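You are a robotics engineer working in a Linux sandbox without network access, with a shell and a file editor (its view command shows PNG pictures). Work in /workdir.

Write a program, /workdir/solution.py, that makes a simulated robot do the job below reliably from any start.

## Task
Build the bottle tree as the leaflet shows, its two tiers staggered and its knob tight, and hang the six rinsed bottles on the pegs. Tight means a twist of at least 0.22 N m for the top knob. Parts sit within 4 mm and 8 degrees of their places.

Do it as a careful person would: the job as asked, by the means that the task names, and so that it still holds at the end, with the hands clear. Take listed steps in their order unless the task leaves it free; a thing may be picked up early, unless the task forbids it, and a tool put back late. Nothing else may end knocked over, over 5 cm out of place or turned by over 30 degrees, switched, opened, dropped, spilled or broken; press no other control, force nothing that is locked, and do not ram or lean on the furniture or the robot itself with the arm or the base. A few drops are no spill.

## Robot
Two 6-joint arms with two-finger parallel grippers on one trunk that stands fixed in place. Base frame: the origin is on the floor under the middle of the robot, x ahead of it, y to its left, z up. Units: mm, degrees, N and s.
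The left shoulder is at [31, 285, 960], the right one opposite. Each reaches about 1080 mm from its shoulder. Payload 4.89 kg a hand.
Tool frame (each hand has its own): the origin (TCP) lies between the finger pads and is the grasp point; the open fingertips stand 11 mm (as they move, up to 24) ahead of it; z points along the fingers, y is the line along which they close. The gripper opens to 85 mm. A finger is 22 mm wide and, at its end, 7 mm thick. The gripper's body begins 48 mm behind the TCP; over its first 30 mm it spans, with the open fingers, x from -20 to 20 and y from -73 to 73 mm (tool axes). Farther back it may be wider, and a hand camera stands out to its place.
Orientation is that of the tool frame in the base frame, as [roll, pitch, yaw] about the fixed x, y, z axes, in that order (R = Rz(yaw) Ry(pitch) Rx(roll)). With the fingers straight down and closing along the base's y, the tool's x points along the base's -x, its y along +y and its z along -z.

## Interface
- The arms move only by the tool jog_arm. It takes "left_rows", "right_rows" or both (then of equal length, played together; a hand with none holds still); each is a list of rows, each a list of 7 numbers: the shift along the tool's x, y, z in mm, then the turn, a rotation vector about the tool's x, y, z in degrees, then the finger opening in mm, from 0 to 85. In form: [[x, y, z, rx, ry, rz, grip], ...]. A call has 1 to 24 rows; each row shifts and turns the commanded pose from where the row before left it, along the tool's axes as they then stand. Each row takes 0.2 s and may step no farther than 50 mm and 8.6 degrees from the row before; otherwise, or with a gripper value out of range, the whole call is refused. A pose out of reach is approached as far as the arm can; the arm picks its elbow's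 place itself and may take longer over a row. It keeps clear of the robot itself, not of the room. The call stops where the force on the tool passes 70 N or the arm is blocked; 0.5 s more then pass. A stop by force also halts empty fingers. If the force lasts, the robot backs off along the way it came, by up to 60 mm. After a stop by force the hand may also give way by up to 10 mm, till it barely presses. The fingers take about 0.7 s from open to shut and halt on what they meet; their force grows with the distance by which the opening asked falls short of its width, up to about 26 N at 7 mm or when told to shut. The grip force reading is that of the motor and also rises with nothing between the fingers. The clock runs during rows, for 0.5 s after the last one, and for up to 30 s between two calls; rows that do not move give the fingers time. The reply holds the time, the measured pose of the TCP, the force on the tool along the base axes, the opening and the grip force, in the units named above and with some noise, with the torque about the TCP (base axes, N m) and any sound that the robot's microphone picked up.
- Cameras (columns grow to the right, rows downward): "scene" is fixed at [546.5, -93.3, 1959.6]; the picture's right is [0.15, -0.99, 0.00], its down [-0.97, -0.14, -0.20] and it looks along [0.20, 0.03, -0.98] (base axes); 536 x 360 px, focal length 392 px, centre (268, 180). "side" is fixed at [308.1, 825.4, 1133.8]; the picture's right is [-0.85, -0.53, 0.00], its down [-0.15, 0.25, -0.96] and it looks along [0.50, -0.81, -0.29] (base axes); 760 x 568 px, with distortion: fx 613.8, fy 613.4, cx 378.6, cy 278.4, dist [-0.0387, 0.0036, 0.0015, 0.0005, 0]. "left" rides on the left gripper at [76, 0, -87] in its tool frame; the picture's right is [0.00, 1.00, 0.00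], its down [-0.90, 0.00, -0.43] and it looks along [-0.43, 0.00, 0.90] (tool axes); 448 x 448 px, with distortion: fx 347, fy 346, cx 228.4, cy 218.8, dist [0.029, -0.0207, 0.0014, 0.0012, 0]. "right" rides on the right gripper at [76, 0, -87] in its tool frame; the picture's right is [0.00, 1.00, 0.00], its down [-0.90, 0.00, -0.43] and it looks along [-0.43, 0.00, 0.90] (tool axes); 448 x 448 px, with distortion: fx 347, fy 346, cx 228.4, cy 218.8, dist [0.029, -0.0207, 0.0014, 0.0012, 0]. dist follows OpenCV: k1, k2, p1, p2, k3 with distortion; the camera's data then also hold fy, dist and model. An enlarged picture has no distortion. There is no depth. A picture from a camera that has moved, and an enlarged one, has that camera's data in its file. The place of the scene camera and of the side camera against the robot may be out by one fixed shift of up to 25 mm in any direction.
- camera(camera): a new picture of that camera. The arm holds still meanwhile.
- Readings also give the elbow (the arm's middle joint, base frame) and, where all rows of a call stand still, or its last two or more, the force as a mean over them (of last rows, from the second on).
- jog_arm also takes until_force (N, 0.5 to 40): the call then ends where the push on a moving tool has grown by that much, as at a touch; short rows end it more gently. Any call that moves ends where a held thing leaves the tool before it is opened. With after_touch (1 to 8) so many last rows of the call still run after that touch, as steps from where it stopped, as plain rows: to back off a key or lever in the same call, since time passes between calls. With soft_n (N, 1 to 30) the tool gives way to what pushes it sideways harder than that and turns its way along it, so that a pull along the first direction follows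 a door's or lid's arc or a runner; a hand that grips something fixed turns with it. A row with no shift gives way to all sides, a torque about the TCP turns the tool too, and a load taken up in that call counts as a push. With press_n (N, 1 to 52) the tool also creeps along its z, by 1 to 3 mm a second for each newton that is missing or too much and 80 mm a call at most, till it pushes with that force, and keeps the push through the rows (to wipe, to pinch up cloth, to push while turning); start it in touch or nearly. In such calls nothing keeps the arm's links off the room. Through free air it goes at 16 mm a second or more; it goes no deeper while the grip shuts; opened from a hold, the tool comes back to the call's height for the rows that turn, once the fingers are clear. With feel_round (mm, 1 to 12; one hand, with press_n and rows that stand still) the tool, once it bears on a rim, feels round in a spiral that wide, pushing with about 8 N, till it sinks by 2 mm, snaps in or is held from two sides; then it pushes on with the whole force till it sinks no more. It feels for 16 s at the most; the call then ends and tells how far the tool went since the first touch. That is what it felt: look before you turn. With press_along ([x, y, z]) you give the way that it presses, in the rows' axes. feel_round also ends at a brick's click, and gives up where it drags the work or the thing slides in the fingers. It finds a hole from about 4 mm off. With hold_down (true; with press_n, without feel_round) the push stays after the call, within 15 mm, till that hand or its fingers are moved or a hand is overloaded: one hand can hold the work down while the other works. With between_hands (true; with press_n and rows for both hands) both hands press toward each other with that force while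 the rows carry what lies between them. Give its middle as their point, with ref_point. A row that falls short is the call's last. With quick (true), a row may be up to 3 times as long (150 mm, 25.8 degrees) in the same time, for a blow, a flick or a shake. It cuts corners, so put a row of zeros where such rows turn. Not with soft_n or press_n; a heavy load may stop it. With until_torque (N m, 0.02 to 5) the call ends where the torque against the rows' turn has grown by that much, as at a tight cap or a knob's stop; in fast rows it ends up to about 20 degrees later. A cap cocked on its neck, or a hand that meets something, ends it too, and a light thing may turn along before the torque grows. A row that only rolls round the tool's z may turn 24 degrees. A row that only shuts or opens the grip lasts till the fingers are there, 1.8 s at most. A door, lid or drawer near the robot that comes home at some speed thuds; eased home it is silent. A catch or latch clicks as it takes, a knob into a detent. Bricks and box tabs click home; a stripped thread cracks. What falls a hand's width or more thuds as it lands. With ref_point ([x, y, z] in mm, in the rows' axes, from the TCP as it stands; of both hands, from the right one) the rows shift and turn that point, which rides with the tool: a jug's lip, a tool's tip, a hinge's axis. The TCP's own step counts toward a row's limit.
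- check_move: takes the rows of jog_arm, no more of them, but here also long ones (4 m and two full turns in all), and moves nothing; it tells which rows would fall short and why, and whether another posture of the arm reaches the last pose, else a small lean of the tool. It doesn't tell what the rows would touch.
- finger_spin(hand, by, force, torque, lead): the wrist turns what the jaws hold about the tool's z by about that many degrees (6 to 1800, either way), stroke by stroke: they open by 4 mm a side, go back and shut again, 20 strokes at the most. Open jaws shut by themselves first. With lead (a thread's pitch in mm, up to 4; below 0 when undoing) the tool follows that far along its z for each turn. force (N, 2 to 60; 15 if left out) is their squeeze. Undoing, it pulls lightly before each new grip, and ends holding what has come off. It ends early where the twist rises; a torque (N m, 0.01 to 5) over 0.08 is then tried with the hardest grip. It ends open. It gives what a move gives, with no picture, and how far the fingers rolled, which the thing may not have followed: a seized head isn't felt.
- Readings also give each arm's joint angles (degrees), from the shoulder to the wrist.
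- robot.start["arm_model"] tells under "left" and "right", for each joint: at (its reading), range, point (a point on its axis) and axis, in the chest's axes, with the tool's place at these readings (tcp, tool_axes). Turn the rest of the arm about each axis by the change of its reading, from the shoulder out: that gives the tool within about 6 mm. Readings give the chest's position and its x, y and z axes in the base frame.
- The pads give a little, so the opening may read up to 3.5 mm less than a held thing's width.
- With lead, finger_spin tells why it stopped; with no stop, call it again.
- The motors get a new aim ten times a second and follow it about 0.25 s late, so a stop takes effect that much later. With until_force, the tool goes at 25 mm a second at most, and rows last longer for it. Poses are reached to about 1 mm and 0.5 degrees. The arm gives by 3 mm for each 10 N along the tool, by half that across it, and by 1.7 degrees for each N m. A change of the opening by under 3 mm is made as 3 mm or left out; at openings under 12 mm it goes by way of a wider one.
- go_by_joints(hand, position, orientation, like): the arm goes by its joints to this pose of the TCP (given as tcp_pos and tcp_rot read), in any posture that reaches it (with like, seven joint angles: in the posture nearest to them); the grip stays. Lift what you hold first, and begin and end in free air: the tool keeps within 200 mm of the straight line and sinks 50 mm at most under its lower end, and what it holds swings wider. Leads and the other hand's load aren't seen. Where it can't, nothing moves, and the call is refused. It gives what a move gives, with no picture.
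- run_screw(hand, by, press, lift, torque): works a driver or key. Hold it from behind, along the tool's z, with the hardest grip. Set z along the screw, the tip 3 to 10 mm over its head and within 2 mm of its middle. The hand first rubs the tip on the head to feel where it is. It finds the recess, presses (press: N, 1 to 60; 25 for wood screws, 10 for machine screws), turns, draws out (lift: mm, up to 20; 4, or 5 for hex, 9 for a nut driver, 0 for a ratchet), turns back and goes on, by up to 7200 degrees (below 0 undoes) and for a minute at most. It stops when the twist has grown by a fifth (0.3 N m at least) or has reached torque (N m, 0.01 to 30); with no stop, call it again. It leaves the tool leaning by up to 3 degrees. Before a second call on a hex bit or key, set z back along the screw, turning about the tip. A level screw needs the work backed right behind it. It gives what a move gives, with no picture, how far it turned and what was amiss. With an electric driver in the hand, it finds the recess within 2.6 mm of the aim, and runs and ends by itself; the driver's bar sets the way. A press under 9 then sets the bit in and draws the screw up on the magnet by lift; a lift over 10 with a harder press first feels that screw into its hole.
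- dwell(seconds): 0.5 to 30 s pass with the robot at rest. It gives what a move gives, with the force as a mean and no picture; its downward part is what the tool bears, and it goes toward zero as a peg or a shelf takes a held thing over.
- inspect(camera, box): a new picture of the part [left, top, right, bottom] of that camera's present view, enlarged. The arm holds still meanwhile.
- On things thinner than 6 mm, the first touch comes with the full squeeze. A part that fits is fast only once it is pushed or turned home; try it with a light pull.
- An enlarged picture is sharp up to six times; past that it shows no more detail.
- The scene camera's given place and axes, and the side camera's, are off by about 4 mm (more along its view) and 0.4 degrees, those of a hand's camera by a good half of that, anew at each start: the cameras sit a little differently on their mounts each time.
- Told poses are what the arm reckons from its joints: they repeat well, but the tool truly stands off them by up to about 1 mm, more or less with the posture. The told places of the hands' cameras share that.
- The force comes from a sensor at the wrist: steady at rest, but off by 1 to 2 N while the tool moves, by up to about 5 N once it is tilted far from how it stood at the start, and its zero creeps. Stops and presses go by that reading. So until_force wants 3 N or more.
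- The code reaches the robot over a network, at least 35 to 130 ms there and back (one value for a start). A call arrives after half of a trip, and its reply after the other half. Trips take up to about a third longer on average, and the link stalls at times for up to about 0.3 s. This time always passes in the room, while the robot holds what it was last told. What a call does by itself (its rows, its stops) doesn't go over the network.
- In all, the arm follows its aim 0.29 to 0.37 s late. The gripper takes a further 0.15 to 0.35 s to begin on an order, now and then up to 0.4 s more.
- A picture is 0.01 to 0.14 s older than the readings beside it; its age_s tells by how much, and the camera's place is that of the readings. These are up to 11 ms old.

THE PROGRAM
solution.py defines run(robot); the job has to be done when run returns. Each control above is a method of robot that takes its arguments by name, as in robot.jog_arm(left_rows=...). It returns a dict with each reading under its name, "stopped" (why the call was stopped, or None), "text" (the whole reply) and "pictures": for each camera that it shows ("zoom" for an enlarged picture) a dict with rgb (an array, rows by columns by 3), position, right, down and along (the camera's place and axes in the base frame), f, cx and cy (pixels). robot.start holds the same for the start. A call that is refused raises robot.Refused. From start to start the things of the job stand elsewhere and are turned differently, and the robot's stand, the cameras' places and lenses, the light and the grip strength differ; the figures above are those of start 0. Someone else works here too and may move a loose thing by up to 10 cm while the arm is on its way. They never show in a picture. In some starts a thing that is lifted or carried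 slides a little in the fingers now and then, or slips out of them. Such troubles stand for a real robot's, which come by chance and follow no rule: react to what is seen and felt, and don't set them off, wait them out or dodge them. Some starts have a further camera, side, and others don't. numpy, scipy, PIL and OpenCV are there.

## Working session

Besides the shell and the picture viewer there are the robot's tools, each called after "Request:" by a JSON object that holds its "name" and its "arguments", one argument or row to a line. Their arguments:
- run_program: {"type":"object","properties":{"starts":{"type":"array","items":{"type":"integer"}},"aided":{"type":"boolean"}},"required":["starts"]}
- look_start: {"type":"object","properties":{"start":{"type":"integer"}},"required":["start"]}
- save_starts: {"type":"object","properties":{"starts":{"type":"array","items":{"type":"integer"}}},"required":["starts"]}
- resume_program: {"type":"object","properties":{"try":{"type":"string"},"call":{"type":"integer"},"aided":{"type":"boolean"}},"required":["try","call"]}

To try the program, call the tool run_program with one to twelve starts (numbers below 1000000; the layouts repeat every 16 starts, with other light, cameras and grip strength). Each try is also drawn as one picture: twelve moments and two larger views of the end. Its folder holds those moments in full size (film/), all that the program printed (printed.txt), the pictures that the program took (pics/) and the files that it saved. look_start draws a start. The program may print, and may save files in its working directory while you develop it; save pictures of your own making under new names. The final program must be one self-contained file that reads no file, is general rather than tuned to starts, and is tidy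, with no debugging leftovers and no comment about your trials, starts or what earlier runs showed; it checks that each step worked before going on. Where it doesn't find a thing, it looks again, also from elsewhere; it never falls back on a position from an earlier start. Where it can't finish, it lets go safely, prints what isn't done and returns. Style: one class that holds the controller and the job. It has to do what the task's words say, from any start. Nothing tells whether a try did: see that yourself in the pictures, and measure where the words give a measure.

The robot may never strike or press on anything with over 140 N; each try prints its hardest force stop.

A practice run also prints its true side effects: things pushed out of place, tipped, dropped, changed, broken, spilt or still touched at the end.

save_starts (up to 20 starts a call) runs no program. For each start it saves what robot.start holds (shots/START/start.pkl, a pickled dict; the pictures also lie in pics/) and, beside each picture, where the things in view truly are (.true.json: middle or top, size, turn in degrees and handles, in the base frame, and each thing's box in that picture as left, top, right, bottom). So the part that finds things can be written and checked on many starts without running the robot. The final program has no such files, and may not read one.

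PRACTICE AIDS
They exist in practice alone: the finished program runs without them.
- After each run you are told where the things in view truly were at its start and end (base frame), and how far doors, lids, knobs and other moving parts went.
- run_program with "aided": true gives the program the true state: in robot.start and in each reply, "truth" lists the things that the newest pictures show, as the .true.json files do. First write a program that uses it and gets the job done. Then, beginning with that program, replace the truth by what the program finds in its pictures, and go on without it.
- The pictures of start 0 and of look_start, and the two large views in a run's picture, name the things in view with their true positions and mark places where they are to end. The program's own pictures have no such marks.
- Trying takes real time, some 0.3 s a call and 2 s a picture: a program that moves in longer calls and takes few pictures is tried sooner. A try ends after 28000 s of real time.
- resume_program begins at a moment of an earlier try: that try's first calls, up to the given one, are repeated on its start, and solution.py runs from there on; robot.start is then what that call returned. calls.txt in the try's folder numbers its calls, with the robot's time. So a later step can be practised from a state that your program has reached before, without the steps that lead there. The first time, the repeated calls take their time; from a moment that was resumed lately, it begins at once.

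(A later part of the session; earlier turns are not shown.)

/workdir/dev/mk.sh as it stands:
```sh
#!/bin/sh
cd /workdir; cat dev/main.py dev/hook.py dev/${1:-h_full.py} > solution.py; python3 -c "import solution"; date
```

```bash
cd /workdir/dev; sed -n 830,1323p main.py
```

```text
        radius = norm(middles - centre, axis=1).max() + things[0].kind.size + 20
        return [self.take(camera, centre, radius) for camera in cameras]

    def match(self, shots, guess, spread):
        """A guess at a loose thing, fitted to pictures and scored by how far they bear it out."""
        thing = make_thing(guess.name, guess.pose)
        found = self.resting_body(thing, spread)
        self.fit(shots, [found], (12, 8, 5, 3, 2))
        apart = all(norm(middle_of(thing) - middle_of(other)) > 30 for other in self.loose)
        thing.score = found.support * (found.seen > 15 and apart)
        return thing

    def identify(self, camera, guesses):
        """Takes the best of the guesses as a loose thing if all cameras bear it out."""
        shots = self.views([camera], guesses)
        guesses = sorted((self.match(shots, guess, FLAT) for guess in guesses), key=lambda thing: -thing.score)
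        guesses = [guess for guess in guesses[:10] if guess.score > 0.4]
        if not guesses:
            return
        shots += self.views([other for other in self.cameras if other != camera], guesses)
        for shot in shots:
            shot.spread = np.repeat((1, 0.1), 3)
        flat = [self.match(shots, guess, FLAT) for guess in guesses]
        free = [self.match(shots, guess, FREE) for guess in flat]
        for thing in flat:
            usual = angle(thing.pose[:3, 2], Z) - angle(thing.kind.rests[0][0, :3, 2], Z)
            thing.score += 0.15 if abs(usual) < 5 else 0.08
        best = max(flat + free, key=lambda thing: thing.score)
        if best.score > 0.72:
            self.loose.append(best)
            if sum(thing.name == best.name for thing in self.layout) < best.kind.count:
                self.layout.append(make_thing(best.name, best.pose))

    def places(self, shot, name):
        """Guesses, place by place. A sleeve is as pale as the dish, so all of that is tried for it."""
        centre = self.base.pose[:3, 3]
        for guesses in search(shot, name, self.table, self.things()):
            for thing in guesses:
                if norm((middle_of(thing) - centre)[:2]) < 110:
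                    thing.pose = rise(DISH_FLOOR) @ thing.pose
            yield guesses
        if name == "sleeve":
            spots = [np.array([x, y, DISH_FLOOR]) for x, y in product(range(-99, 100, 18), repeat=2)]
            yield [lay_thing(name, rest, centre + spot) for spot in spots if 42 < norm(spot) < 108
                   for family in KINDS[name].rests for rest in family[::2]]

    def find_loose(self, camera):
        """Follows the loose things that are known and searches for the others."""
        shot = self.take(camera)
        for thing in list(self.loose):
            start, found = thing.pose, self.resting_body(thing, (3, 3, 0.3, 0.1, 0.1, 2))
            self.fit([shot], [found], (6, 4))
            thing.pose = start
            if found.seen > 5 and (found.support < 0.75 or norm(found.shift) > 4):
                self.forget(thing)
                self.identify(camera, [thing])
        for name in ("bottle", "tier", "knob", "sleeve"):
            for guesses in self.places(shot, name) if self.missing(name) else []:
                if self.missing(name):
                    self.identify(camera, guesses)

    def forget(self, thing):
        self.loose = [other for other in self.loose if other is not thing]

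    def survey(self, name):
        """Brings the loose things up to date; looks from elsewhere till one of that name is seen."""
        for camera in self.lookouts():
            self.find_loose(camera)
            if any(thing.name == name for thing in self.loose):
                self.park()
                return
        raise RuntimeError(f"no {name} is to be seen")

    # ------------------------------------------------------------ planning

    def entry_height(self, name, seat):
        """How far along its bore a part stands off its seat before it goes on."""
        if name == "bottle":
            return PEG_LENGTH + ENTRY_GAP
        return self.table + STUD_TOP + ENTRY_GAP - seat[2, 3]

    def way_on(self, name, seat):
        """The poses through which a part goes home."""
        return seat @ rise(np.linspace(self.entry_height(name, seat), 0, 4))

    def plan(self, hand, thing, way):
        """The cheapest grasp with which a hand can take a thing and set it down along a way."""
        kind, grasps = thing.kind, thing.kind.grasps
        rods, others = self.obstacles(hand), self.obstacles(hand, [thing])
        take_turns = np.concatenate([kind.turns, *(flip @ kind.turns for flip in kind.flips)])
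        take = thing.pose @ take_turns @ grasps.tools[:, None]
        taking = self.strain(hand, [(take @ rise(back), kind.opening) for back in (0, -BACK_OFF)], rods, self.table)
        taking += self.strain(hand, [(rise(up) @ take, kind.width) for up in (0, kind.lift)], others, self.table)
        stations = [(at @ kind.turns @ grasps.tools[:, None], kind.width) for at in way]
        stations += [(stations[-1][0] @ rise(back), kind.width + 14) for back in (0, -BACK_OFF / 2, -BACK_OFF)]
        putting = self.strain(hand, stations, others, self.table)
        costs = grasps.costs + taking.min(1) + putting.min(1)
        best = costs.argmin()
        return Record(cost=costs[best], hand=hand, thing=thing, hold=inv(grasps.tools[best]),
                      grip=grasps.grips[best], take_turn=take_turns[taking[best].argmin()],
                      put_turn=kind.turns[putting[best].argmin()])

    def cheapest(self, choices, way):
        """The cheapest plan for any of these pairs of a hand and a thing, if there is one."""
        plans = [self.plan(hand, thing, way) for hand, thing in choices]
        return min((plan for plan in plans if np.isfinite(plan.cost)), key=lambda plan: plan.cost, default=None)

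    def best_plan(self, name, seat, hands):
        """A plan for a loose thing of that name; if it can be, with one of these hands from its side."""
        things, way = [thing for thing in self.loose if thing.name == name], self.way_on(name, seat)
        own = []
        for hand in hands:
            near = [thing for thing in things if SIDE[hand] * (middle_of(thing)[1] - seat[1, 3]) > -150]
            near.sort(key=lambda thing: norm(middle_of(thing) - shoulder(hand)))
            own += [(hand, thing) for thing in near[:2]]
        return self.cheapest(own, way) or self.cheapest(product(SIDE, things), way)

    def free_spots(self, size):
        """The roomiest spots between the places where the things lay at first."""
        middles = [middle_of(thing) * (X + Y) + self.table * Z for thing in self.layout]
        spots = np.concatenate([np.linspace(*pair, 7) for pair in product(middles, repeat=2)])
        spots, chosen = spots[spots[:, 0] < self.base.pose[0, 3] + 40], []
        room = rod_distance(spots + 10 * Z, self.bulk(self.things()))
        while len(chosen) < 3 and room.max() > size + 10:
            chosen.append(spots[room.argmax()])
            room[norm(spots - chosen[-1], axis=1) < 80] = 0
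        return chosen

    # ------------------------------------------------------------ handling

    def holds(self, hand, thing):
        return abs(self.readings[hand + "_opening"] - thing.kind.width + 1) < 5

    def check_hold(self):
        if not self.holds(self.held.hand, self.held.thing):
            raise RuntimeError(f"the {self.held.hand} hand does not hold the {self.held.thing.name}")

    def seize(self, plan):
        """Looks at a thing from close by and closes the fingers on it."""
        hand, thing = plan.hand, plan.thing
        thing.pose = thing.pose @ plan.take_turn
        self.opening[hand] = float(thing.kind.opening)
        self.travel(hand, thing.pose @ inv(plan.hold) @ rise(-BACK_OFF))
        shot = self.take(hand, middle_of(thing), thing.kind.size + 25)
        shot.spread = shot.spread / 10
        found = self.resting_body(thing, (8, 8, 0.3, 0.3, 0.3, 6))
        self.fit([shot], [found], (10, 7, 4, 2, 1.2))
        if found.support < 0.5:
            self.forget(thing)
            raise RuntimeError(f"the {thing.name} is no longer where it was")
        grasp = thing.pose @ inv(plan.hold)
        self.settle(hand, grasp @ rise(-BACK_OFF))
        if not self.line(hand, grasp, 10, until_force=7):
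            for side in (-1, 1):
                fingertip = pose((-11, side * (thing.kind.opening / 2 + 4), 14), 90 * Y)
                self.bumps.append(rod(22, 2, self.tool(hand) @ fingertip))
            self.line(hand, grasp @ rise(-BACK_OFF), 20)
            raise RuntimeError(f"the {hand} hand met something on its way to the {thing.name}")
        self.settle(hand, grasp)
        plan.hold, plan.origin, self.bumps = inv(self.tool(hand)) @ thing.pose, thing.pose, []
        self.grip(hand, thing.kind.width - 8)

    def release(self, hand, opening):
        self.held = None
        self.grip(hand, opening)
        self.line(hand, self.tool(hand) @ rise(-BACK_OFF), 20)

    def pick(self, plan):
        self.seize(plan)
        self.held = plan
        self.forget(plan.thing)
        self.check_hold()
        self.require(self.line(plan.hand, rise(plan.thing.kind.lift) @ self.tool(plan.hand), 20))
        self.check_hold()

    def measure_hold(self, carrier, seat):
        """Measures the held thing against what it is to go on. Gives the seat as it now stands."""
        plan, before = self.held, carrier.pose
        hand, thing = plan.hand, plan.thing
        tool = self.tool(hand)
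        thing.pose = tool @ plan.hold
        shots = [self.take(hand), self.take(OTHER[hand], thing.pose[:3, 3], thing.kind.size + 45),
                 self.take("scene", thing.pose[:3, 3], 150)]
        shots[0].spread = shots[0].spread / 10
        for shot in shots[1:]:
            shot.spread = np.repeat((1, 0.1), 3)
        held = body([thing], thing.pose @ plan.grip, (3, 0.7, 4, 1, 5, 4))
        tree = self.tree_body() if carrier is self.base else body([carrier], before, (2, 2, 1, 0.5, 0.5, 2))
        for reaches in ((8, 5, 3, 2, 1.2), (30, 22, 16, 12, 8, 5, 3, 2, 1.2)):
            self.fit(shots, [held, tree], reaches)
            if held.support > 0.6 and tree.support > 0.6:
                plan.hold = inv(tool) @ thing.pose
                return carrier.pose @ inv(before) @ seat
            held.spread = np.multiply(held.spread, 3)
        raise RuntimeError(f"the {thing.name} or its place is not seen as it should be")

    def slide(self, seat, height, step):
        """Moves the held thing along its bore to a height over its seat. Gives the height reached."""
        hand, hold = self.held.hand, self.held.hold
        for _ in range(3):
            went = self.line(hand, seat @ rise(height) @ inv(hold), step, until_force=6)
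            self.check_hold()
            push = (self.force(hand) - self.held.free_force) @ seat[:3, 2]
            if went or push > 5:
                break
        return (inv(seat) @ self.tool(hand) @ hold)[2, 3]

    def feel_in(self, seat):
        """Feels round for the hole and presses the held thing in. Gives the height reached."""
        hand, tool = self.held.hand, self.tool(self.held.hand)
        down = -(inv(tool) @ seat)[:3, 2]
        self.follow(hand, np.array([tool] * 3), press_n=8, feel_round=2.5, press_along=down.tolist())
        self.check_hold()
        return (inv(seat) @ self.tool(hand) @ self.held.hold)[2, 3]

    def put(self, carrier, seat):
        """Carries the held thing to its seat, slides it home and lets go."""
        plan = self.held
        hand, name = plan.hand, plan.thing.name
        seat = seat @ plan.put_turn
        entry = self.entry_height(name, seat)
        inside = max(entry - ENTRY_GAP - (16 if name == "bottle" else 32), 3)
        self.travel(hand, seat @ rise(entry) @ inv(plan.hold))
        for _ in range(ATTEMPTS):
            self.check_hold()
            self.settle(hand, seat @ rise(entry) @ inv(plan.hold))
            seat = self.measure_hold(carrier, seat)
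            target = seat @ rise(entry) @ inv(plan.hold)
            shift, turn = offset(self.tool(hand), target)
            if norm(shift) > 4 or norm(turn) > 3:
                continue
            self.settle(hand, target)
            plan.free_force = self.force(hand)
            for height, step in ((inside, 3), (3, 10), (-1.5, 1.5)):
                reached = self.slide(seat, height, step)
                if reached > height + 3:
                    break
            if name == "knob" and reached > 2:
                reached = self.feel_in(seat)
            if reached < 3:
                self.release(hand, plan.thing.kind.width + 14)
                return
            self.require(self.line(hand, seat @ rise(entry) @ inv(plan.hold), 10))
        raise RuntimeError(f"the {name} does not go on")

    def let_go(self):
        """Sets a held thing down, if it can where it was taken, and frees the hand."""
        plan = self.held
        if not plan:
            return
        hand, thing = plan.hand, plan.thing
        if self.holds(hand, thing):
            with suppress(RuntimeError):
                self.travel(hand, rise(LIFT) @ plan.origin @ inv(plan.hold))
            height = (self.tool(hand) @ plan.hold)[2, 3] - plan.origin[2, 3]
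            self.line(hand, rise(-height - 8) @ self.tool(hand), 4, until_force=5)
            thing.pose = self.tool(hand) @ plan.hold
            self.loose.append(thing)
        self.release(hand, thing.kind.opening)

    def set_aside(self, name, seat):
        """Moves a thing that no hand can bring to its seat to where one can."""
        things, kind = [thing for thing in self.loose if thing.name == name], KINDS[name]
        for family, spot in product(kind.rests[:2], self.free_spots(kind.size)):
            for rest in family[::max(len(family) // 6, 1)]:
                moved = lay_thing(name, rest, spot)
                if self.cheapest(product(SIDE, [moved]), self.way_on(name, seat)):
                    plan = self.cheapest(product(SIDE, things), rise([LIFT, 0]) @ moved.pose)
                    if plan:
                        self.pick(plan)
                        plan.origin = moved.pose @ plan.put_turn
                        self.let_go()
                        return
        raise RuntimeError(f"no hand can bring a {name} to its place")

    def reach_to(self, hand, peg):
        return norm((peg @ rise(190))[:3, 3] - shoulder(hand))

    def farthest(self, at, turns=(0, 60)):
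        """How far the nearer arm has to reach to the farthest bottle of a tree on a base there."""
        pegs = np.concatenate([at @ rise(STACK[1][1]) @ spin(turn) @ PEGS for turn in turns])
        return max(min(self.reach_to(hand, peg) for hand in SIDE) for peg in pegs)

    def draw_near(self):
        """Draws the bare base, by its post, to a place within reach near where it stood at first."""
        start = self.base.pose
        if self.mounted or self.farthest(start) < REACH:
            return
        rim, rods = lathe((125, 10), (125, 28)), self.bulk(self.loose)
        for step in sorted(product(range(-40, 1, 5), range(-30, 31, 10), [0]), key=norm):
            shift = (self.base_home + step - start[:3, 3]) * (X + Y)
            way = pose(np.linspace(shift / 5, shift, 5)) @ start
            if self.farthest(way[-1]) < REACH - 6 and rod_distance(transform(way, rim), rods).min() > 10:
                plan = self.cheapest(product(SIDE, [self.base]), way)
                if plan:
                    self.seize(plan)
                    self.line(plan.hand, pose(shift) @ self.tool(plan.hand), 8, until_force=35)
                    self.release(plan.hand, self.base.kind.opening)
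                    self.calibrate()
                    print("The base is drawn within reach.")
                return

    def in_place(self, thing, slack=4):
        """Whether a mounted thing is seen where it is thought to be; if so, its pose is refined."""
        self.park()
        seat, kind = thing.pose, thing.kind
        shots = [self.take(camera, middle_of(thing), kind.size + 30) for camera in self.cameras]
        found = body([thing], seat, (1.5, 1.5, slack, 4, 4, 4))
        thing.kind = Record(**{**vars(kind), "groups": kind.marks})
        self.fit(shots, [found])
        thing.kind = kind
        if found.support > 0.5 and abs(found.shift[2]) < slack and angle(seat[:3, 2], thing.pose[:3, 2]) < 8:
            return True
        thing.pose = seat
        return False

    def mount(self, name, carrier, place, hands=tuple(SIDE)):
        """Brings a loose thing to a place on its carrier, and makes sure that it is there."""
        for _ in range(ATTEMPTS):
            felt_home = False
            try:
                self.survey(name)
                self.draw_near()
                plan = self.best_plan(name, carrier.pose @ place, hands)
                if not plan:
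                    self.set_aside(name, carrier.pose @ place)
                    continue
                self.pick(plan)
                self.put(carrier, carrier.pose @ place)
                felt_home = True
            except RuntimeError as trouble:
                print(f"{name}: {trouble}")
                self.let_go()
                self.track()
            thing = make_thing(name, carrier.pose @ place)
            if felt_home or self.missing(name):
                self.mounted.append(thing)
                if self.in_place(thing):
                    return thing
                self.mounted.pop()
                self.find_loose("scene")
                if felt_home and self.missing(name):
                    self.mounted.append(thing)
                    return thing
        raise RuntimeError(f"a {name} could not be put in its place")

    # ------------------------------------------------------------ the knob

    def plan_stroke(self, knob):
        """The hand, grasp and range of headings with the longest free turn about the knob."""
        headings = np.arange(-360, 361, 5)
        strokes = []
        for hand, lean, flip in product(SIDE, (0, 5, 10, 15, 20, 25), (0, 180)):
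            grasp = rise(29) @ leaning(lean, flip)
            tools = pose(knob.pose[:3, 3]) @ spin(headings) @ grasp
            stations = [(tools, 54), (rise(KNOB_START - knob.pose[2, 3] + self.table - 9) @ tools, 54),
                        (tools @ rise(-30), 54)]
            rods = self.obstacles(hand)
            joints, reserve = solve_arm(hand, tools)
            free = np.isfinite(self.strain(hand, stations, rods[rods[:, 2] < knob.pose[2, 3] - 1], self.table))
            free &= (reserve > 8) & (abs(np.gradient(joints[:, 5])) < 15)
            edges = np.flatnonzero(np.diff(np.r_[False, free, False])).reshape(-1, 2)
            for low, high in edges:
                sweep = min(headings[high - 1] - headings[low], 190)
                middle = (headings[high - 1] + headings[low]) / 2
                strokes.append(Record(hand=hand, grasp=grasp, sweep=sweep, start=middle + sweep / 2,
                                      merit=sweep - 2 * lean - flip / 20))
        strokes = [stroke for stroke in strokes if stroke.sweep >= 30]
        if not strokes:
            raise RuntimeError("no hand can turn the knob")
        return max(strokes, key=lambda stroke: stroke.merit)

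    def tighten(self, knob):
        """Screws the knob down, stroke by stroke, till the twist at rest shows that it is tight."""
        stroke = self.plan_stroke(knob)
        hand, end = stroke.hand, stroke.start - stroke.sweep
        axis, turned, twists = self.base.pose[:3, 3] * (X + Y), 0.0, []

        def tools(headings, turns):
            height = np.maximum(knob.pose[2, 3] - PITCH * turns / 360, self.table + STACK[-1][1])
            return pose(axis + np.multiply.outer(height, Z)) @ spin(headings) @ stroke.grasp

        def heading():
            x, y, _ = (self.tool(hand) @ inv(stroke.grasp))[:3, 0]
            middle = stroke.start - stroke.sweep / 2
            return (np.degrees(np.arctan2(y, x)) - middle + 180) % 360 - 180 + middle

        def swing(goal, step, **options):
            headings = np.linspace(heading(), goal, int(abs(goal - heading()) / step) + 2)
            path = tools(headings, turned + (stroke.start - headings) * self.holds(hand, knob))
            return self.follow(hand, np.r_[[self.tool(hand)], path[1:]], **options)

        def twist():
            self.readings = self.robot.dwell(seconds=0.5)
            return self.readings[hand + "_moment"][2]

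        def is_tight(idle):
            return any(felt - idle > limit for felt, limit in zip(sorted(twists)[::-1], TIGHT_TWISTS))

        self.opening[hand] = 54.0
        self.travel(hand, tools(stroke.start, 0) @ rise(-30))
        self.settle(hand, tools(stroke.start, 0) @ rise(-30))
        ready = self.line(hand, tools(stroke.start, 0), 10, until_force=7)
        bearing = False
        for _ in range(int(360 * 9 / stroke.sweep) if ready else 0):
            self.settle(hand, tools(stroke.start, turned), 1.5)
            idle = twist()
            self.grip(hand, 30)
            if not self.holds(hand, knob):
                break
            for _ in range(30):
                if heading() < end + 4 or is_tight(idle):
                    break
                if bearing:
                    swing(heading() - 4, 5)
                elif not swing(end, 5, until_torque=0.2):
                    # The hand swings back after such a stop, which may undo the knob a little.
                    twists, bearing = [], True
                    continue
                twists.append(twist())
                if len(twists) > 3 or not bearing:
                    bearing = max(twists[-4:]) - idle > BEARING_TWIST
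            turned += stroke.start - heading()
            self.grip(hand, 54)
            if bearing and is_tight(twist()):
                self.tight = True
                break
            if not swing(stroke.start, 22, quick=True):
                break
        self.release(hand, 54)

    # ------------------------------------------------------------ the steps

    def build(self):
        """Threads sleeves and tiers on the post; the peg farthest from both arms goes on top."""
        for name, height in STACK[:-1]:
            tiers = [thing for thing in self.mounted if thing.name == "tier"]
            if tiers:
                turn = round(offset(self.base.pose, tiers[0].pose)[1][2] / 60) * 60 + 60
            else:
                turn = min((0, 60), key=lambda turn: self.farthest(self.base.pose, [turn]))
            self.mount(name, self.base, rise(height) @ spin(turn))
            print(f"The {name} is on.")

    def fasten(self):
        """Sets the knob on its stud and screws it down on the upper tier."""
        knob = self.mount("knob", self.base, rise(KNOB_START))
        for _ in range(3):
            try:
                self.tighten(knob)
            except RuntimeError as trouble:
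                print(f"knob: {trouble}")
            knob.pose = self.base.pose @ rise(STACK[-1][1])
            self.track()
            if self.tight and self.in_place(knob, 3):
                print("The knob is tight.")
                return
            self.tight, knob.pose = False, knob.pose @ rise(5)
            if not self.in_place(knob, 9):
                self.mounted.pop()
                knob = self.mount("knob", self.base, rise(KNOB_START))
        raise RuntimeError("the knob does not get tight")

    def hang(self):
        """Fills the lower tier's pegs, then the upper one's, the far pegs first."""
        tiers = [thing for thing in self.mounted if thing.name == "tier"]
        places = [(tier, peg) for tier in tiers for peg in sorted(PEGS, key=lambda at: -(tier.pose @ at)[0, 3])]
        for count, (tier, peg) in enumerate(places):
            bias = [np.subtract(*(self.reach_to(hand, each.pose @ at) ** 8 for hand in SIDE))
                    for each, at in places[count:]]
            on_left = sum(middle_of(thing)[1] > self.base.pose[1, 3]
                          for thing in self.loose if thing.name == "bottle")
            self.mount("bottle", tier, peg, ["left" if sorted(bias).index(bias[0]) < on_left else "right"])
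            print(f"Bottle {count + 1} hangs.")

    def run(self):
        try:
            self.calibrate()
            self.build()
            self.fasten()
            self.hang()
            print("The bottle tree is built and holds the six bottles.")
        except RuntimeError as trouble:
            print(f"Stopped: {trouble}.")
            with suppress(RuntimeError):
                self.let_go()
                self.park()
            hung = sum(thing.name == "bottle" for thing in self.mounted)
            print(f"Not done: {len(STACK) - len(self.mounted) + hung} parts are not on the post, the knob is "
                  f"{'' if self.tight else 'not '}tight, {KINDS['bottle'].count - hung} bottles do not hang.")


def run(robot):
    BottleTree(robot).run()
```

```bash
cd /workdir/dev; ./mk.sh h_stress.py; ls ../runs | tail -3
```

```text
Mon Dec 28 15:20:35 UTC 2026
015_start41
015_start42
015_start6
```

Request:
{"name": "run_program", "arguments": {
  "starts": [0,2,3,5,7,9],
  "aided": true
}}

```text
start 0: the program ran to its end; ended at 368 s after 311 calls; force stops 0; side effects: none; picture: runs/016_start0/film.png
truly, at the start (base frame, mm): bottle tree base middle [888.0, -59.0, 834.0], turned -86.0 degrees; spacer sleeve middle [680.0, 115.0, 760.0], turned -6.0 degrees; peg tier middle [1047.0, 222.0, 789.0], turned -99.0 degrees; small wine bottle middle [787.0, 395.0, 773.0], turned -89.0 degrees; small wine bottle middle [789.0, 307.0, 773.0], turned -89.0 degrees; small wine bottle middle [790.0, 219.0, 773.0], turned -89.0 degrees; spacer sleeve middle [662.0, -176.0, 760.0], turned 74.0 degrees; peg tier middle [973.0, -342.0, 789.0], turned -97.0 degrees; small wine bottle middle [749.0, -261.0, 773.0], turned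 -93.0 degrees; small wine bottle middle [744.0, -349.0, 773.0], turned -93.0 degrees; small wine bottle middle [740.0, -437.0, 773.0], turned -93.0 degrees; top knob middle [687.0, -55.0, 756.0], turned -125.0 degrees; bottle cradle middle [751.0, 304.0, 746.0], turned -89.0 degrees; bottle cradle middle [706.0, -349.0, 746.0], turned -93.0 degrees
truly, at the end (base frame, mm): bottle tree base middle [888.0, -59.0, 834.0], turned -86.0 degrees; spacer sleeve middle [888.0, -59.0, 782.0], turned -17.0 degrees; peg tier middle [891.0, -83.0, 927.0], turned -85.0 degrees; small wine bottle middle [787.0, 395.0, 773.0], turned -89.0 degrees; small wine bottle middle [789.0, 307.0, 773.0], turned -89.0 degrees; small wine bottle middle [790.0, 219.0, 773.0], turned -89.0 degrees; spacer sleeve middle [888.0, -59.0, 858.0], turned 70.0 degrees; peg tier middle [869.0, -73.0, 851.0], turned -144.0 degrees; small wine bottle middle [749.0, -261.0, 773.0], turned -93.0 degrees; small wine bottle middle [744.0, -349.0, 773.0], turned -93.0 degrees; small wine bottle middle [740.0, -437.0, 773.0], turned -93.0 degrees; top knob middle [767.0, 29.0, 760.0], turned -44.0 degrees; bottle cradle middle [706.0, -349.0, 746.0], turned -93.0 degrees
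sleeve: TEST DROP at (681.3 115.3 785.5)
The sleeve is on.
tier: TEST DROP at (857.9 -165.7 1060.1)
The tier is on.
sleeve: TEST DROP at (664.0 -177.8 785.1)
The sleeve is on.
tier: TEST DROP at (989.4 294.4 879.8)
The tier is on.
knob: TEST DROP at (687.2 -54.4 847.9)
set aside knob
knob: no hand can bring a knob to its place
set aside knob
knob: no hand can bring a knob to its place
set aside knob
knob: no hand can bring a knob to its place
set aside knob
knob: no hand can bring a knob to its place
Stopped: a knob could not be put in its place.
Not done: 1 parts are not on the post, the knob is not tight, 6 bottles do not hang.
real 609 cpu 45

start 2: the program ran to its end; ended at 242 s after 198 calls; force stops 0; side effects: none; picture: runs/016_start2/film.png
truly, at the start (base frame, mm): bottle tree base middle [866.0, -71.0, 834.0], turned -93.0 degrees; spacer sleeve middle [666.0, 73.0, 760.0], turned -60.0 degrees; peg tier middle [1010.0, 248.0, 789.0], turned 63.0 degrees; small wine bottle middle [749.0, 368.0, 773.0], turned -95.0 degrees; small wine bottle middle [741.0, 280.0, 773.0], turned -95.0 degrees; small wine bottle middle [733.0, 192.0, 773.0], turned -95.0 degrees; spacer sleeve middle [677.0, -113.0, 760.0], turned -118.0 degrees; peg tier middle [961.0, -367.0, 789.0], turned -108.0 degrees; small wine bottle middle [741.0, -278.0, 773.0], turned -93.0 degrees; small wine bottle middle [736.0, -366.0, 773.0], turned -93.0 degrees; small wine bottle middle [731.0, -454.0, 773.0], turned -93.0 degrees; top knob middle [684.0, -28.0, 756.0], turned -131.0 degrees; bottle cradle middle [698.0, -366.0, 746.0], turned -93.0 degrees; bottle cradle middle [703.0, 281.0, 746.0], turned -95.0 degrees
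truly, at the end (base frame, mm): bottle tree base middle [866.0, -71.0, 834.0], turned -93.0 degrees; spacer sleeve middle [777.0, -47.0, 768.0], turned -24.0 degrees; peg tier middle [868.0, -47.0, 851.0], turned 86.0 degrees; small wine bottle middle [749.0, 368.0, 773.0], turned -95.0 degrees; small wine bottle middle [741.0, 280.0, 773.0], turned -95.0 degrees; small wine bottle middle [733.0, 192.0, 773.0], turned -95.0 degrees; spacer sleeve middle [865.0, -71.0, 782.0], turned -121.0 degrees; peg tier middle [985.0, -277.0, 804.0], turned -91.0 degrees; small wine bottle middle [741.0, -278.0, 773.0], turned -93.0 degrees; small wine bottle middle [736.0, -366.0, 773.0], turned -93.0 degrees; small wine bottle middle [731.0, -454.0, 773.0], turned -93.0 degrees; top knob middle [684.0, -28.0, 756.0], turned -131.0 degrees; bottle cradle middle [698.0, -366.0, 746.0], turned -93.0 degrees; bottle cradle middle [703.0, 281.0, 746.0], turned -95.0 degrees
sleeve: TEST DROP at (809.2 -30.7 1015.7)
The sleeve is on.
tier: TEST DROP at (917.0 -285.5 879.9)
The tier is on.
set aside sleeve
sleeve: no hand can bring a sleeve to its place
set aside sleeve
sleeve: no hand can bring a sleeve to its place
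set aside sleeve
sleeve: no hand can bring a sleeve to its place
set aside sleeve
sleeve: no hand can bring a sleeve to its place
set aside sleeve
sleeve: no hand can bring a sleeve to its place
Stopped: a sleeve could not be put in its place.
Not done: 3 parts are not on the post, the knob is not tight, 6 bottles do not hang.
real 412 cpu 61

start 3: the program ran to its end; ended at 318 s after 361 calls; force stops 0; side effects: none; picture: runs/016_start3/film.png
truly, at the start (base frame, mm): bottle tree base middle [874.0, -5.0, 834.0], turned -85.0 degrees; spacer sleeve middle [697.0, 107.0, 760.0], turned 13.0 degrees; peg tier middle [1005.0, 264.0, 789.0], turned 51.0 degrees; small wine bottle middle [735.0, 391.0, 773.0], turned -87.0 degrees; small wine bottle middle [741.0, 303.0, 773.0], turned -87.0 degrees; small wine bottle middle [746.0, 216.0, 773.0], turned -87.0 degrees; spacer sleeve middle [663.0, -73.0, 760.0], turned -52.0 degrees; peg tier middle [956.0, -320.0, 789.0], turned -84.0 degrees; small wine bottle middle [734.0, -205.0, 773.0], turned -90.0 degrees; small wine bottle middle [733.0, -293.0, 773.0], turned -90.0 degrees; small wine bottle middle [732.0, -381.0, 773.0], turned -90.0 degrees; top knob middle [685.0, 25.0, 756.0], turned -121.0 degrees; bottle cradle middle [703.0, 299.0, 746.0], turned -87.0 degrees; bottle cradle middle [695.0, -295.0, 746.0], turned -90.0 degrees
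truly, at the end (base frame, mm): bottle tree base middle [874.0, -5.0, 834.0], turned -85.0 degrees; spacer sleeve middle [875.0, -5.0, 858.0], turned 157.0 degrees; peg tier middle [892.0, 10.0, 851.0], turned 41.0 degrees; small wine bottle middle [735.0, 391.0, 773.0], turned -87.0 degrees; small wine bottle middle [741.0, 303.0, 773.0], turned -87.0 degrees; small wine bottle middle [746.0, 216.0, 773.0], turned -87.0 degrees; spacer sleeve middle [874.0, -5.0, 782.0], turned -37.0 degrees; peg tier middle [956.0, -320.0, 789.0], turned -84.0 degrees; small wine bottle middle [734.0, -205.0, 773.0], turned -90.0 degrees; small wine bottle middle [733.0, -293.0, 773.0], turned -90.0 degrees; small wine bottle middle [732.0, -381.0, 773.0], turned -90.0 degrees; top knob middle [682.0, 28.0, 756.0], turned -122.0 degrees; bottle cradle middle [695.0, -295.0, 746.0], turned -90.0 degrees; bottle cradle middle [703.0, 299.0, 746.0], turned -87.0 degrees
sleeve: TEST DROP at (664.6 -74.3 784.8)
The sleeve is on.
tier: TEST DROP at (803.2 26.3 1010.3)
The tier is on.
sleeve: TEST DROP at (815.4 33.0 1014.7)
sleeve: the sleeve or its place is not seen as it should be
set aside sleeve
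sleeve: no hand can bring a sleeve to its place
set aside sleeve
sleeve: no hand can bring a sleeve to its place
set aside sleeve
sleeve: no hand can bring a sleeve to its place
Stopped: a sleeve could not be put in its place.
Not done: 3 parts are not on the post, the knob is not tight, 6 bottles do not hang.
real 582 cpu 75

start 5: the program ran to its end; ended at 378 s after 303 calls; force stops 0; side effects: none; picture: runs/016_start5/film.png
truly, at the start (base frame, mm): bottle tree base middle [865.0, 1.0, 834.0], turned -93.0 degrees; spacer sleeve middle [669.0, 101.0, 760.0], turned -81.0 degrees; peg tier middle [968.0, 269.0, 789.0], turned -91.0 degrees; small wine bottle middle [735.0, 396.0, 773.0], turned -92.0 degrees; small wine bottle middle [732.0, 308.0, 773.0], turned -92.0 degrees; small wine bottle middle [730.0, 220.0, 773.0], turned -92.0 degrees; spacer sleeve middle [683.0, -73.0, 760.0], turned 25.0 degrees; peg tier middle [982.0, -275.0, 789.0], turned -70.0 degrees; small wine bottle middle [746.0, -243.0, 773.0], turned -94.0 degrees; small wine bottle middle [740.0, -331.0, 773.0], turned -94.0 degrees; small wine bottle middle [733.0, -418.0, 773.0], turned -94.0 degrees; top knob middle [665.0, 4.0, 756.0], turned -52.0 degrees; bottle cradle middle [694.0, 307.0, 746.0], turned -92.0 degrees; bottle cradle middle [701.0, -330.0, 746.0], turned -94.0 degrees
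truly, at the end (base frame, mm): bottle tree base middle [864.0, 5.0, 834.0], turned -94.0 degrees; spacer sleeve middle [812.0, 77.0, 768.0], turned 64.0 degrees; peg tier middle [968.0, 269.0, 789.0], turned -91.0 degrees; small wine bottle middle [735.0, 396.0, 773.0], turned -92.0 degrees; small wine bottle middle [732.0, 308.0, 773.0], turned -92.0 degrees; small wine bottle middle [730.0, 220.0, 773.0], turned -92.0 degrees; spacer sleeve middle [864.0, 5.0, 782.0], turned 28.0 degrees; peg tier middle [843.0, -5.0, 851.0], turned -154.0 degrees; small wine bottle middle [746.0, -243.0, 773.0], turned -94.0 degrees; small wine bottle middle [740.0, -331.0, 773.0], turned -94.0 degrees; small wine bottle middle [733.0, -418.0, 773.0], turned -94.0 degrees; top knob middle [665.0, 4.0, 756.0], turned -52.0 degrees; bottle cradle middle [694.0, 307.0, 746.0], turned -92.0 degrees; bottle cradle middle [701.0, -330.0, 746.0], turned -94.0 degrees
The base has moved while it was measured.
The base is drawn within reach.
sleeve: TEST DROP at (756.7 72.5 911.1)
The sleeve is on.
tier: TEST DROP at (897.9 -240.1 880.6)
The tier is on.
sleeve: TEST DROP at (806.2 45.1 1016.8)
set aside sleeve
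sleeve: no hand can bring a sleeve to its place
set aside sleeve
sleeve: no hand can bring a sleeve to its place
set aside sleeve
sleeve: no hand can bring a sleeve to its place
set aside sleeve
sleeve: no hand can bring a sleeve to its place
Stopped: a sleeve could not be put in its place.
Not done: 3 parts are not on the post, the knob is not tight, 6 bottles do not hang.
real 571 cpu 54

start 7: the program ran to its end; ended at 662 s after 533 calls; force stops 0; side effects: none; picture: runs/016_start7/film.png
truly, at the start (base frame, mm): bottle tree base middle [873.0, -34.0, 834.0], turned -95.0 degrees; spacer sleeve middle [674.0, 36.0, 760.0], turned 136.0 degrees; peg tier middle [1096.0, 236.0, 789.0], turned 35.0 degrees; small wine bottle middle [780.0, 378.0, 773.0], turned -96.0 degrees; small wine bottle middle [771.0, 290.0, 773.0], turned -96.0 degrees; small wine bottle middle [763.0, 203.0, 773.0], turned -96.0 degrees; spacer sleeve middle [654.0, -182.0, 760.0], turned -46.0 degrees; peg tier middle [935.0, -319.0, 789.0], turned -90.0 degrees; small wine bottle middle [733.0, -279.0, 773.0], turned -89.0 degrees; small wine bottle middle [735.0, -367.0, 773.0], turned -89.0 degrees; small wine bottle middle [736.0, -455.0, 773.0], turned -89.0 degrees; top knob middle [685.0, -94.0, 756.0], turned -94.0 degrees; bottle cradle middle [733.0, 292.0, 746.0], turned -96.0 degrees; bottle cradle middle [697.0, -370.0, 746.0], turned -89.0 degrees
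truly, at the end (base frame, mm): bottle tree base middle [873.0, -34.0, 834.0], turned -95.0 degrees; spacer sleeve middle [873.0, -35.0, 782.0], turned 140.0 degrees; peg tier middle [871.0, -57.0, 927.0], turned -95.0 degrees; small wine bottle middle [781.0, 29.0, 985.0], turned 120.0 degrees; small wine bottle middle [874.0, 77.0, 909.0], turned 116.0 degrees; small wine bottle middle [974.0, 13.0, 985.0], turned -55.0 degrees; spacer sleeve middle [873.0, -34.0, 858.0], turned -16.0 degrees; peg tier middle [894.0, -46.0, 851.0], turned -30.0 degrees; small wine bottle middle [777.0, -90.0, 909.0], turned -42.0 degrees; small wine bottle middle [970.0, -90.0, 909.0], turned 141.0 degrees; small wine bottle middle [864.0, -145.0, 985.0], turned 19.0 degrees; top knob middle [873.0, -34.0, 939.0], turned 18.0 degrees; bottle cradle middle [697.0, -368.0, 746.0], turned -89.0 degrees; bottle cradle middle [733.0, 292.0, 746.0], turned -96.0 degrees
sleeve: TEST DROP at (747.1 24.1 872.7)
The sleeve is on.
tier: TEST DROP at (857.4 -194.0 964.1)
The tier is on.
sleeve: TEST DROP at (712.5 -141.5 895.6)
The sleeve is on.
tier: TEST DROP at (855.6 66.6 1060.6)
The tier is on.
knob: TEST DROP at (806.7 -54.9 1017.6)
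knob on
bottle: TEST DROP at (694.9 -367.7 848.2)
Bottle 1 hangs.
Bottle 2 hangs.
Bottle 3 hangs.
bottle: TEST DROP at (910.3 135.8 1081.5)
Bottle 4 hangs.
Bottle 5 hangs.
Bottle 6 hangs.
The bottle tree is built and holds the six bottles.
real 1290 cpu 37

start 9: the program ran to its end; ended at 685 s after 540 calls; force stops 0; side effects: none; picture: runs/016_start9/film.png
truly, at the start (base frame, mm): bottle tree base middle [849.0, -66.0, 834.0], turned 1.0 degrees; spacer sleeve middle [666.0, 74.0, 760.0], turned -31.0 degrees; peg tier middle [1056.0, 240.0, 789.0], turned 21.0 degrees; small wine bottle middle [766.0, 376.0, 773.0], turned -89.0 degrees; small wine bottle middle [767.0, 288.0, 773.0], turned -89.0 degrees; small wine bottle middle [769.0, 200.0, 773.0], turned -89.0 degrees; spacer sleeve middle [666.0, -166.0, 760.0], turned -74.0 degrees; peg tier middle [960.0, -374.0, 789.0], turned 2.0 degrees; small wine bottle middle [729.0, -259.0, 773.0], turned -86.0 degrees; small wine bottle middle [735.0, -346.0, 773.0], turned -86.0 degrees; small wine bottle middle [741.0, -434.0, 773.0], turned -86.0 degrees; top knob middle [662.0, -55.0, 756.0], turned -79.0 degrees; bottle cradle middle [697.0, -351.0, 746.0], turned -86.0 degrees; bottle cradle middle [730.0, 286.0, 746.0], turned -89.0 degrees
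truly, at the end (base frame, mm): bottle tree base middle [849.0, -66.0, 834.0], turned 1.0 degrees; spacer sleeve middle [848.0, -66.0, 858.0], turned -73.0 degrees; peg tier middle [859.0, -45.0, 851.0], turned 62.0 degrees; small wine bottle middle [901.0, 33.0, 909.0], turned 96.0 degrees; small wine bottle middle [737.0, -68.0, 909.0], turned 28.0 degrees; small wine bottle middle [790.0, 29.0, 985.0], turned 85.0 degrees; spacer sleeve middle [849.0, -67.0, 782.0], turned -57.0 degrees; peg tier middle [836.0, -46.0, 927.0], turned 122.0 degrees; small wine bottle middle [960.0, -62.0, 985.0], turned 107.0 degrees; small wine bottle middle [908.0, -160.0, 909.0], turned 49.0 degrees; small wine bottle middle [796.0, -164.0, 985.0], turned -124.0 degrees; top knob middle [849.0, -66.0, 939.0], turned 18.0 degrees; bottle cradle middle [697.0, -351.0, 746.0], turned -87.0 degrees; bottle cradle middle [730.0, 287.0, 746.0], turned -89.0 degrees
sleeve: TEST DROP at (753.7 28.0 910.8)
The sleeve is on.
tier: TEST DROP at (855.5 39.4 1016.9)
The tier is on.
sleeve: TEST DROP at (691.1 15.4 785.0)
The sleeve is on.
tier: TEST DROP at (896.1 -309.4 862.5)
The tier is on.
knob: TEST DROP at (779.5 -62.8 1015.6)
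knob on
Bottle 1 hangs.
bottle: TEST DROP at (736.7 375.8 829.7)
Bottle 2 hangs.
Bottle 3 hangs.
Bottle 4 hangs.
bottle: TEST DROP at (772.3 -392.6 939.4)
Bottle 5 hangs.
bottle: TEST DROP at (751.8 200.8 847.8)
Bottle 6 hangs.
The bottle tree is built and holds the six bottles.
real 1336 cpu 39
```

```bash
cd /workdir; for s in 0 2 3 5; do echo == $s; grep -nE "identify|reject|plan |SOUND" runs/016_start$s/moves.txt | tail -14 | cut -c1-200; done
```

```text
== 0
50:  identify sleeve by scene of 10 score 1.06 at (679.6 117.7 765.8) tilt 0 err (0.6 -0.3 0.8) truetilt 0
51:  plan sleeve left cost 32 grasp (0.0 0.0 25.0) lean 50
78:  plan tier right cost 6 grasp (77.7 -0.0 69.5) lean 38
87:127 141.1 r travel<put<mount 10 (857.8 -165.9 1060.0) F (-0.5 0.8 -0.2) M [-0.08, -0.08, -0.04] g 29.1  heard: thud SOUND heard: thud
94:  identify tier by scene of 13 score 0.98 at (876.7 -136.8 783.3) tilt 59 err (0.4 1.4 0.8) truetilt 59
95:  plan tier right cost 8 grasp (77.7 -0.0 69.5) lean 65
120:  plan sleeve left cost 30 grasp (0.0 0.0 25.0) lean 50
137:  identify sleeve by scene of 10 score 1.07 at (669.4 -180.6 765.8) tilt 0 err (0.4 0.4 0.8) truetilt 0
138:  plan sleeve left cost 30 grasp (0.0 0.0 25.0) lean 50
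161:  plan tier left cost 5 grasp (77.7 -0.0 69.5) lean 38
177:  identify tier by scene of 13 score 1.13 at (1060.5 239.4 770.9) tilt 0 err (0.7 0.5 0.9) truetilt 0
178:  plan tier left cost 9 grasp (77.7 -0.0 69.5) lean 51
201:  plan knob right cost 13 grasp (-0.0 0.0 26.0) lean 50
218:  identify knob by scene of 14 score 1.03 at (760.5 22.5 760.9) tilt 90 err (-0.6 -0.4 0.9) truetilt 90
== 2
35:  identify sleeve by scene of 10 score 0.98 at (677.4 -113.0 766.1) tilt 0 err (0.4 -0.0 1.1) truetilt 0
36:  plan sleeve right cost 31 grasp (0.0 0.0 25.0) lean 50
47:78 78.8 r travel<put<mount 7 (809.2 -30.9 1015.8) F (-1.1 1.4 0.7) M [-0.19, -0.11, -0.05] g 56.0  heard: thud SOUND heard: thud
54:  reject sleeve of 10 at (686.3 391.9 766.2)
55:  reject sleeve of 10 at (670.4 213.7 766.2)
56:  reject sleeve of 10 at (1128.6 -241.0 766.2)
57:  reject sleeve of 10 at (678.3 305.4 766.2)
58:  reject sleeve of 10 at (1136.6 -623.9 766.2)
59:  reject sleeve of 10 at (673.8 -275.8 766.2)
60:  identify sleeve by scene of 10 score 0.75 at (657.9 -370.0 762.9) tilt 97 err (-14.1 -257.0 3.5) truetilt 0
61:  plan sleeve right cost 32 grasp (0.0 0.0 25.0) lean 50
83:  plan tier right cost 6 grasp (77.7 -0.0 69.5) lean 38
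97:  identify tier by scene of 13 score 1.04 at (985.7 -280.6 775.5) tilt 59 err (0.8 1.0 1.0) truetilt 59
98:  plan tier left cost 7 grasp (77.7 -0.0 69.5) lean 38
== 3
207:  reject sleeve of 10 at (1034.5 -97.2 765.2)
208:  reject sleeve of 10 at (564.9 404.2 765.2)
209:  reject sleeve of 10 at (1111.8 471.0 765.2)
210:  reject sleeve of 576 at (774.1 -32.2 773.0)
213:  reject sleeve of 10 at (1062.2 -270.5 765.2)
214:  reject sleeve of 10 at (1021.4 -89.7 765.2)
215:  reject sleeve of 10 at (1118.2 -202.4 765.2)
216:  reject sleeve of 10 at (592.7 -102.6 765.2)
217:  reject sleeve of 10 at (1113.0 -450.6 765.2)
218:  reject sleeve of 10 at (1114.1 -539.2 765.2)
219:  reject sleeve of 10 at (1194.8 224.9 765.2)
220:  reject sleeve of 10 at (981.9 107.0 765.2)
221:  reject sleeve of 10 at (592.2 -8.0 765.2)
222:  identify sleeve by right of 10 score 0.78 at (657.0 -210.8 761.9) tilt 95 err (-212.0 -206.2 -19.6) truetilt 0
== 5
143:  identify sleeve by scene of 1 score 1.11 at (672.1 134.6 765.3) tilt 0 err 
144:  plan tier right cost 5 grasp (77.7 -0.0 69.5) lean 38
162:  identify sleeve by scene of 1 score 1.10 at (672.0 134.6 765.2) tilt 0 err 
163:  plan sleeve right cost 35 grasp (-0.0 0.0 25.0) lean 45
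172:257 333.1 r travel<put<mount 7 (806.3 45.1 1016.3) F (0.6 -0.1 0.2) M [-0.04, 0.15, -0.01] g 56.3  heard: thud SOUND heard: thud
179:  reject sleeve of 10 at (1134.3 -521.1 765.8)
180:  reject sleeve of 10 at (1260.0 -133.8 765.8)
181:  reject sleeve of 10 at (690.4 -673.2 765.8)
182:  reject sleeve of 10 at (593.0 458.2 765.8)
183:  reject sleeve of 10 at (1125.2 -145.5 765.8)
184:  reject sleeve of 10 at (662.5 218.0 765.8)
185:  reject sleeve of 10 at (667.1 308.8 765.8)
186:  reject sleeve of 10 at (892.2 659.5 765.8)
187:  identify sleeve by scene of 10 score 0.79 at (656.1 -424.6 761.8) tilt 97 err (-203.0 -429.8 -19.6) truetilt 0
```

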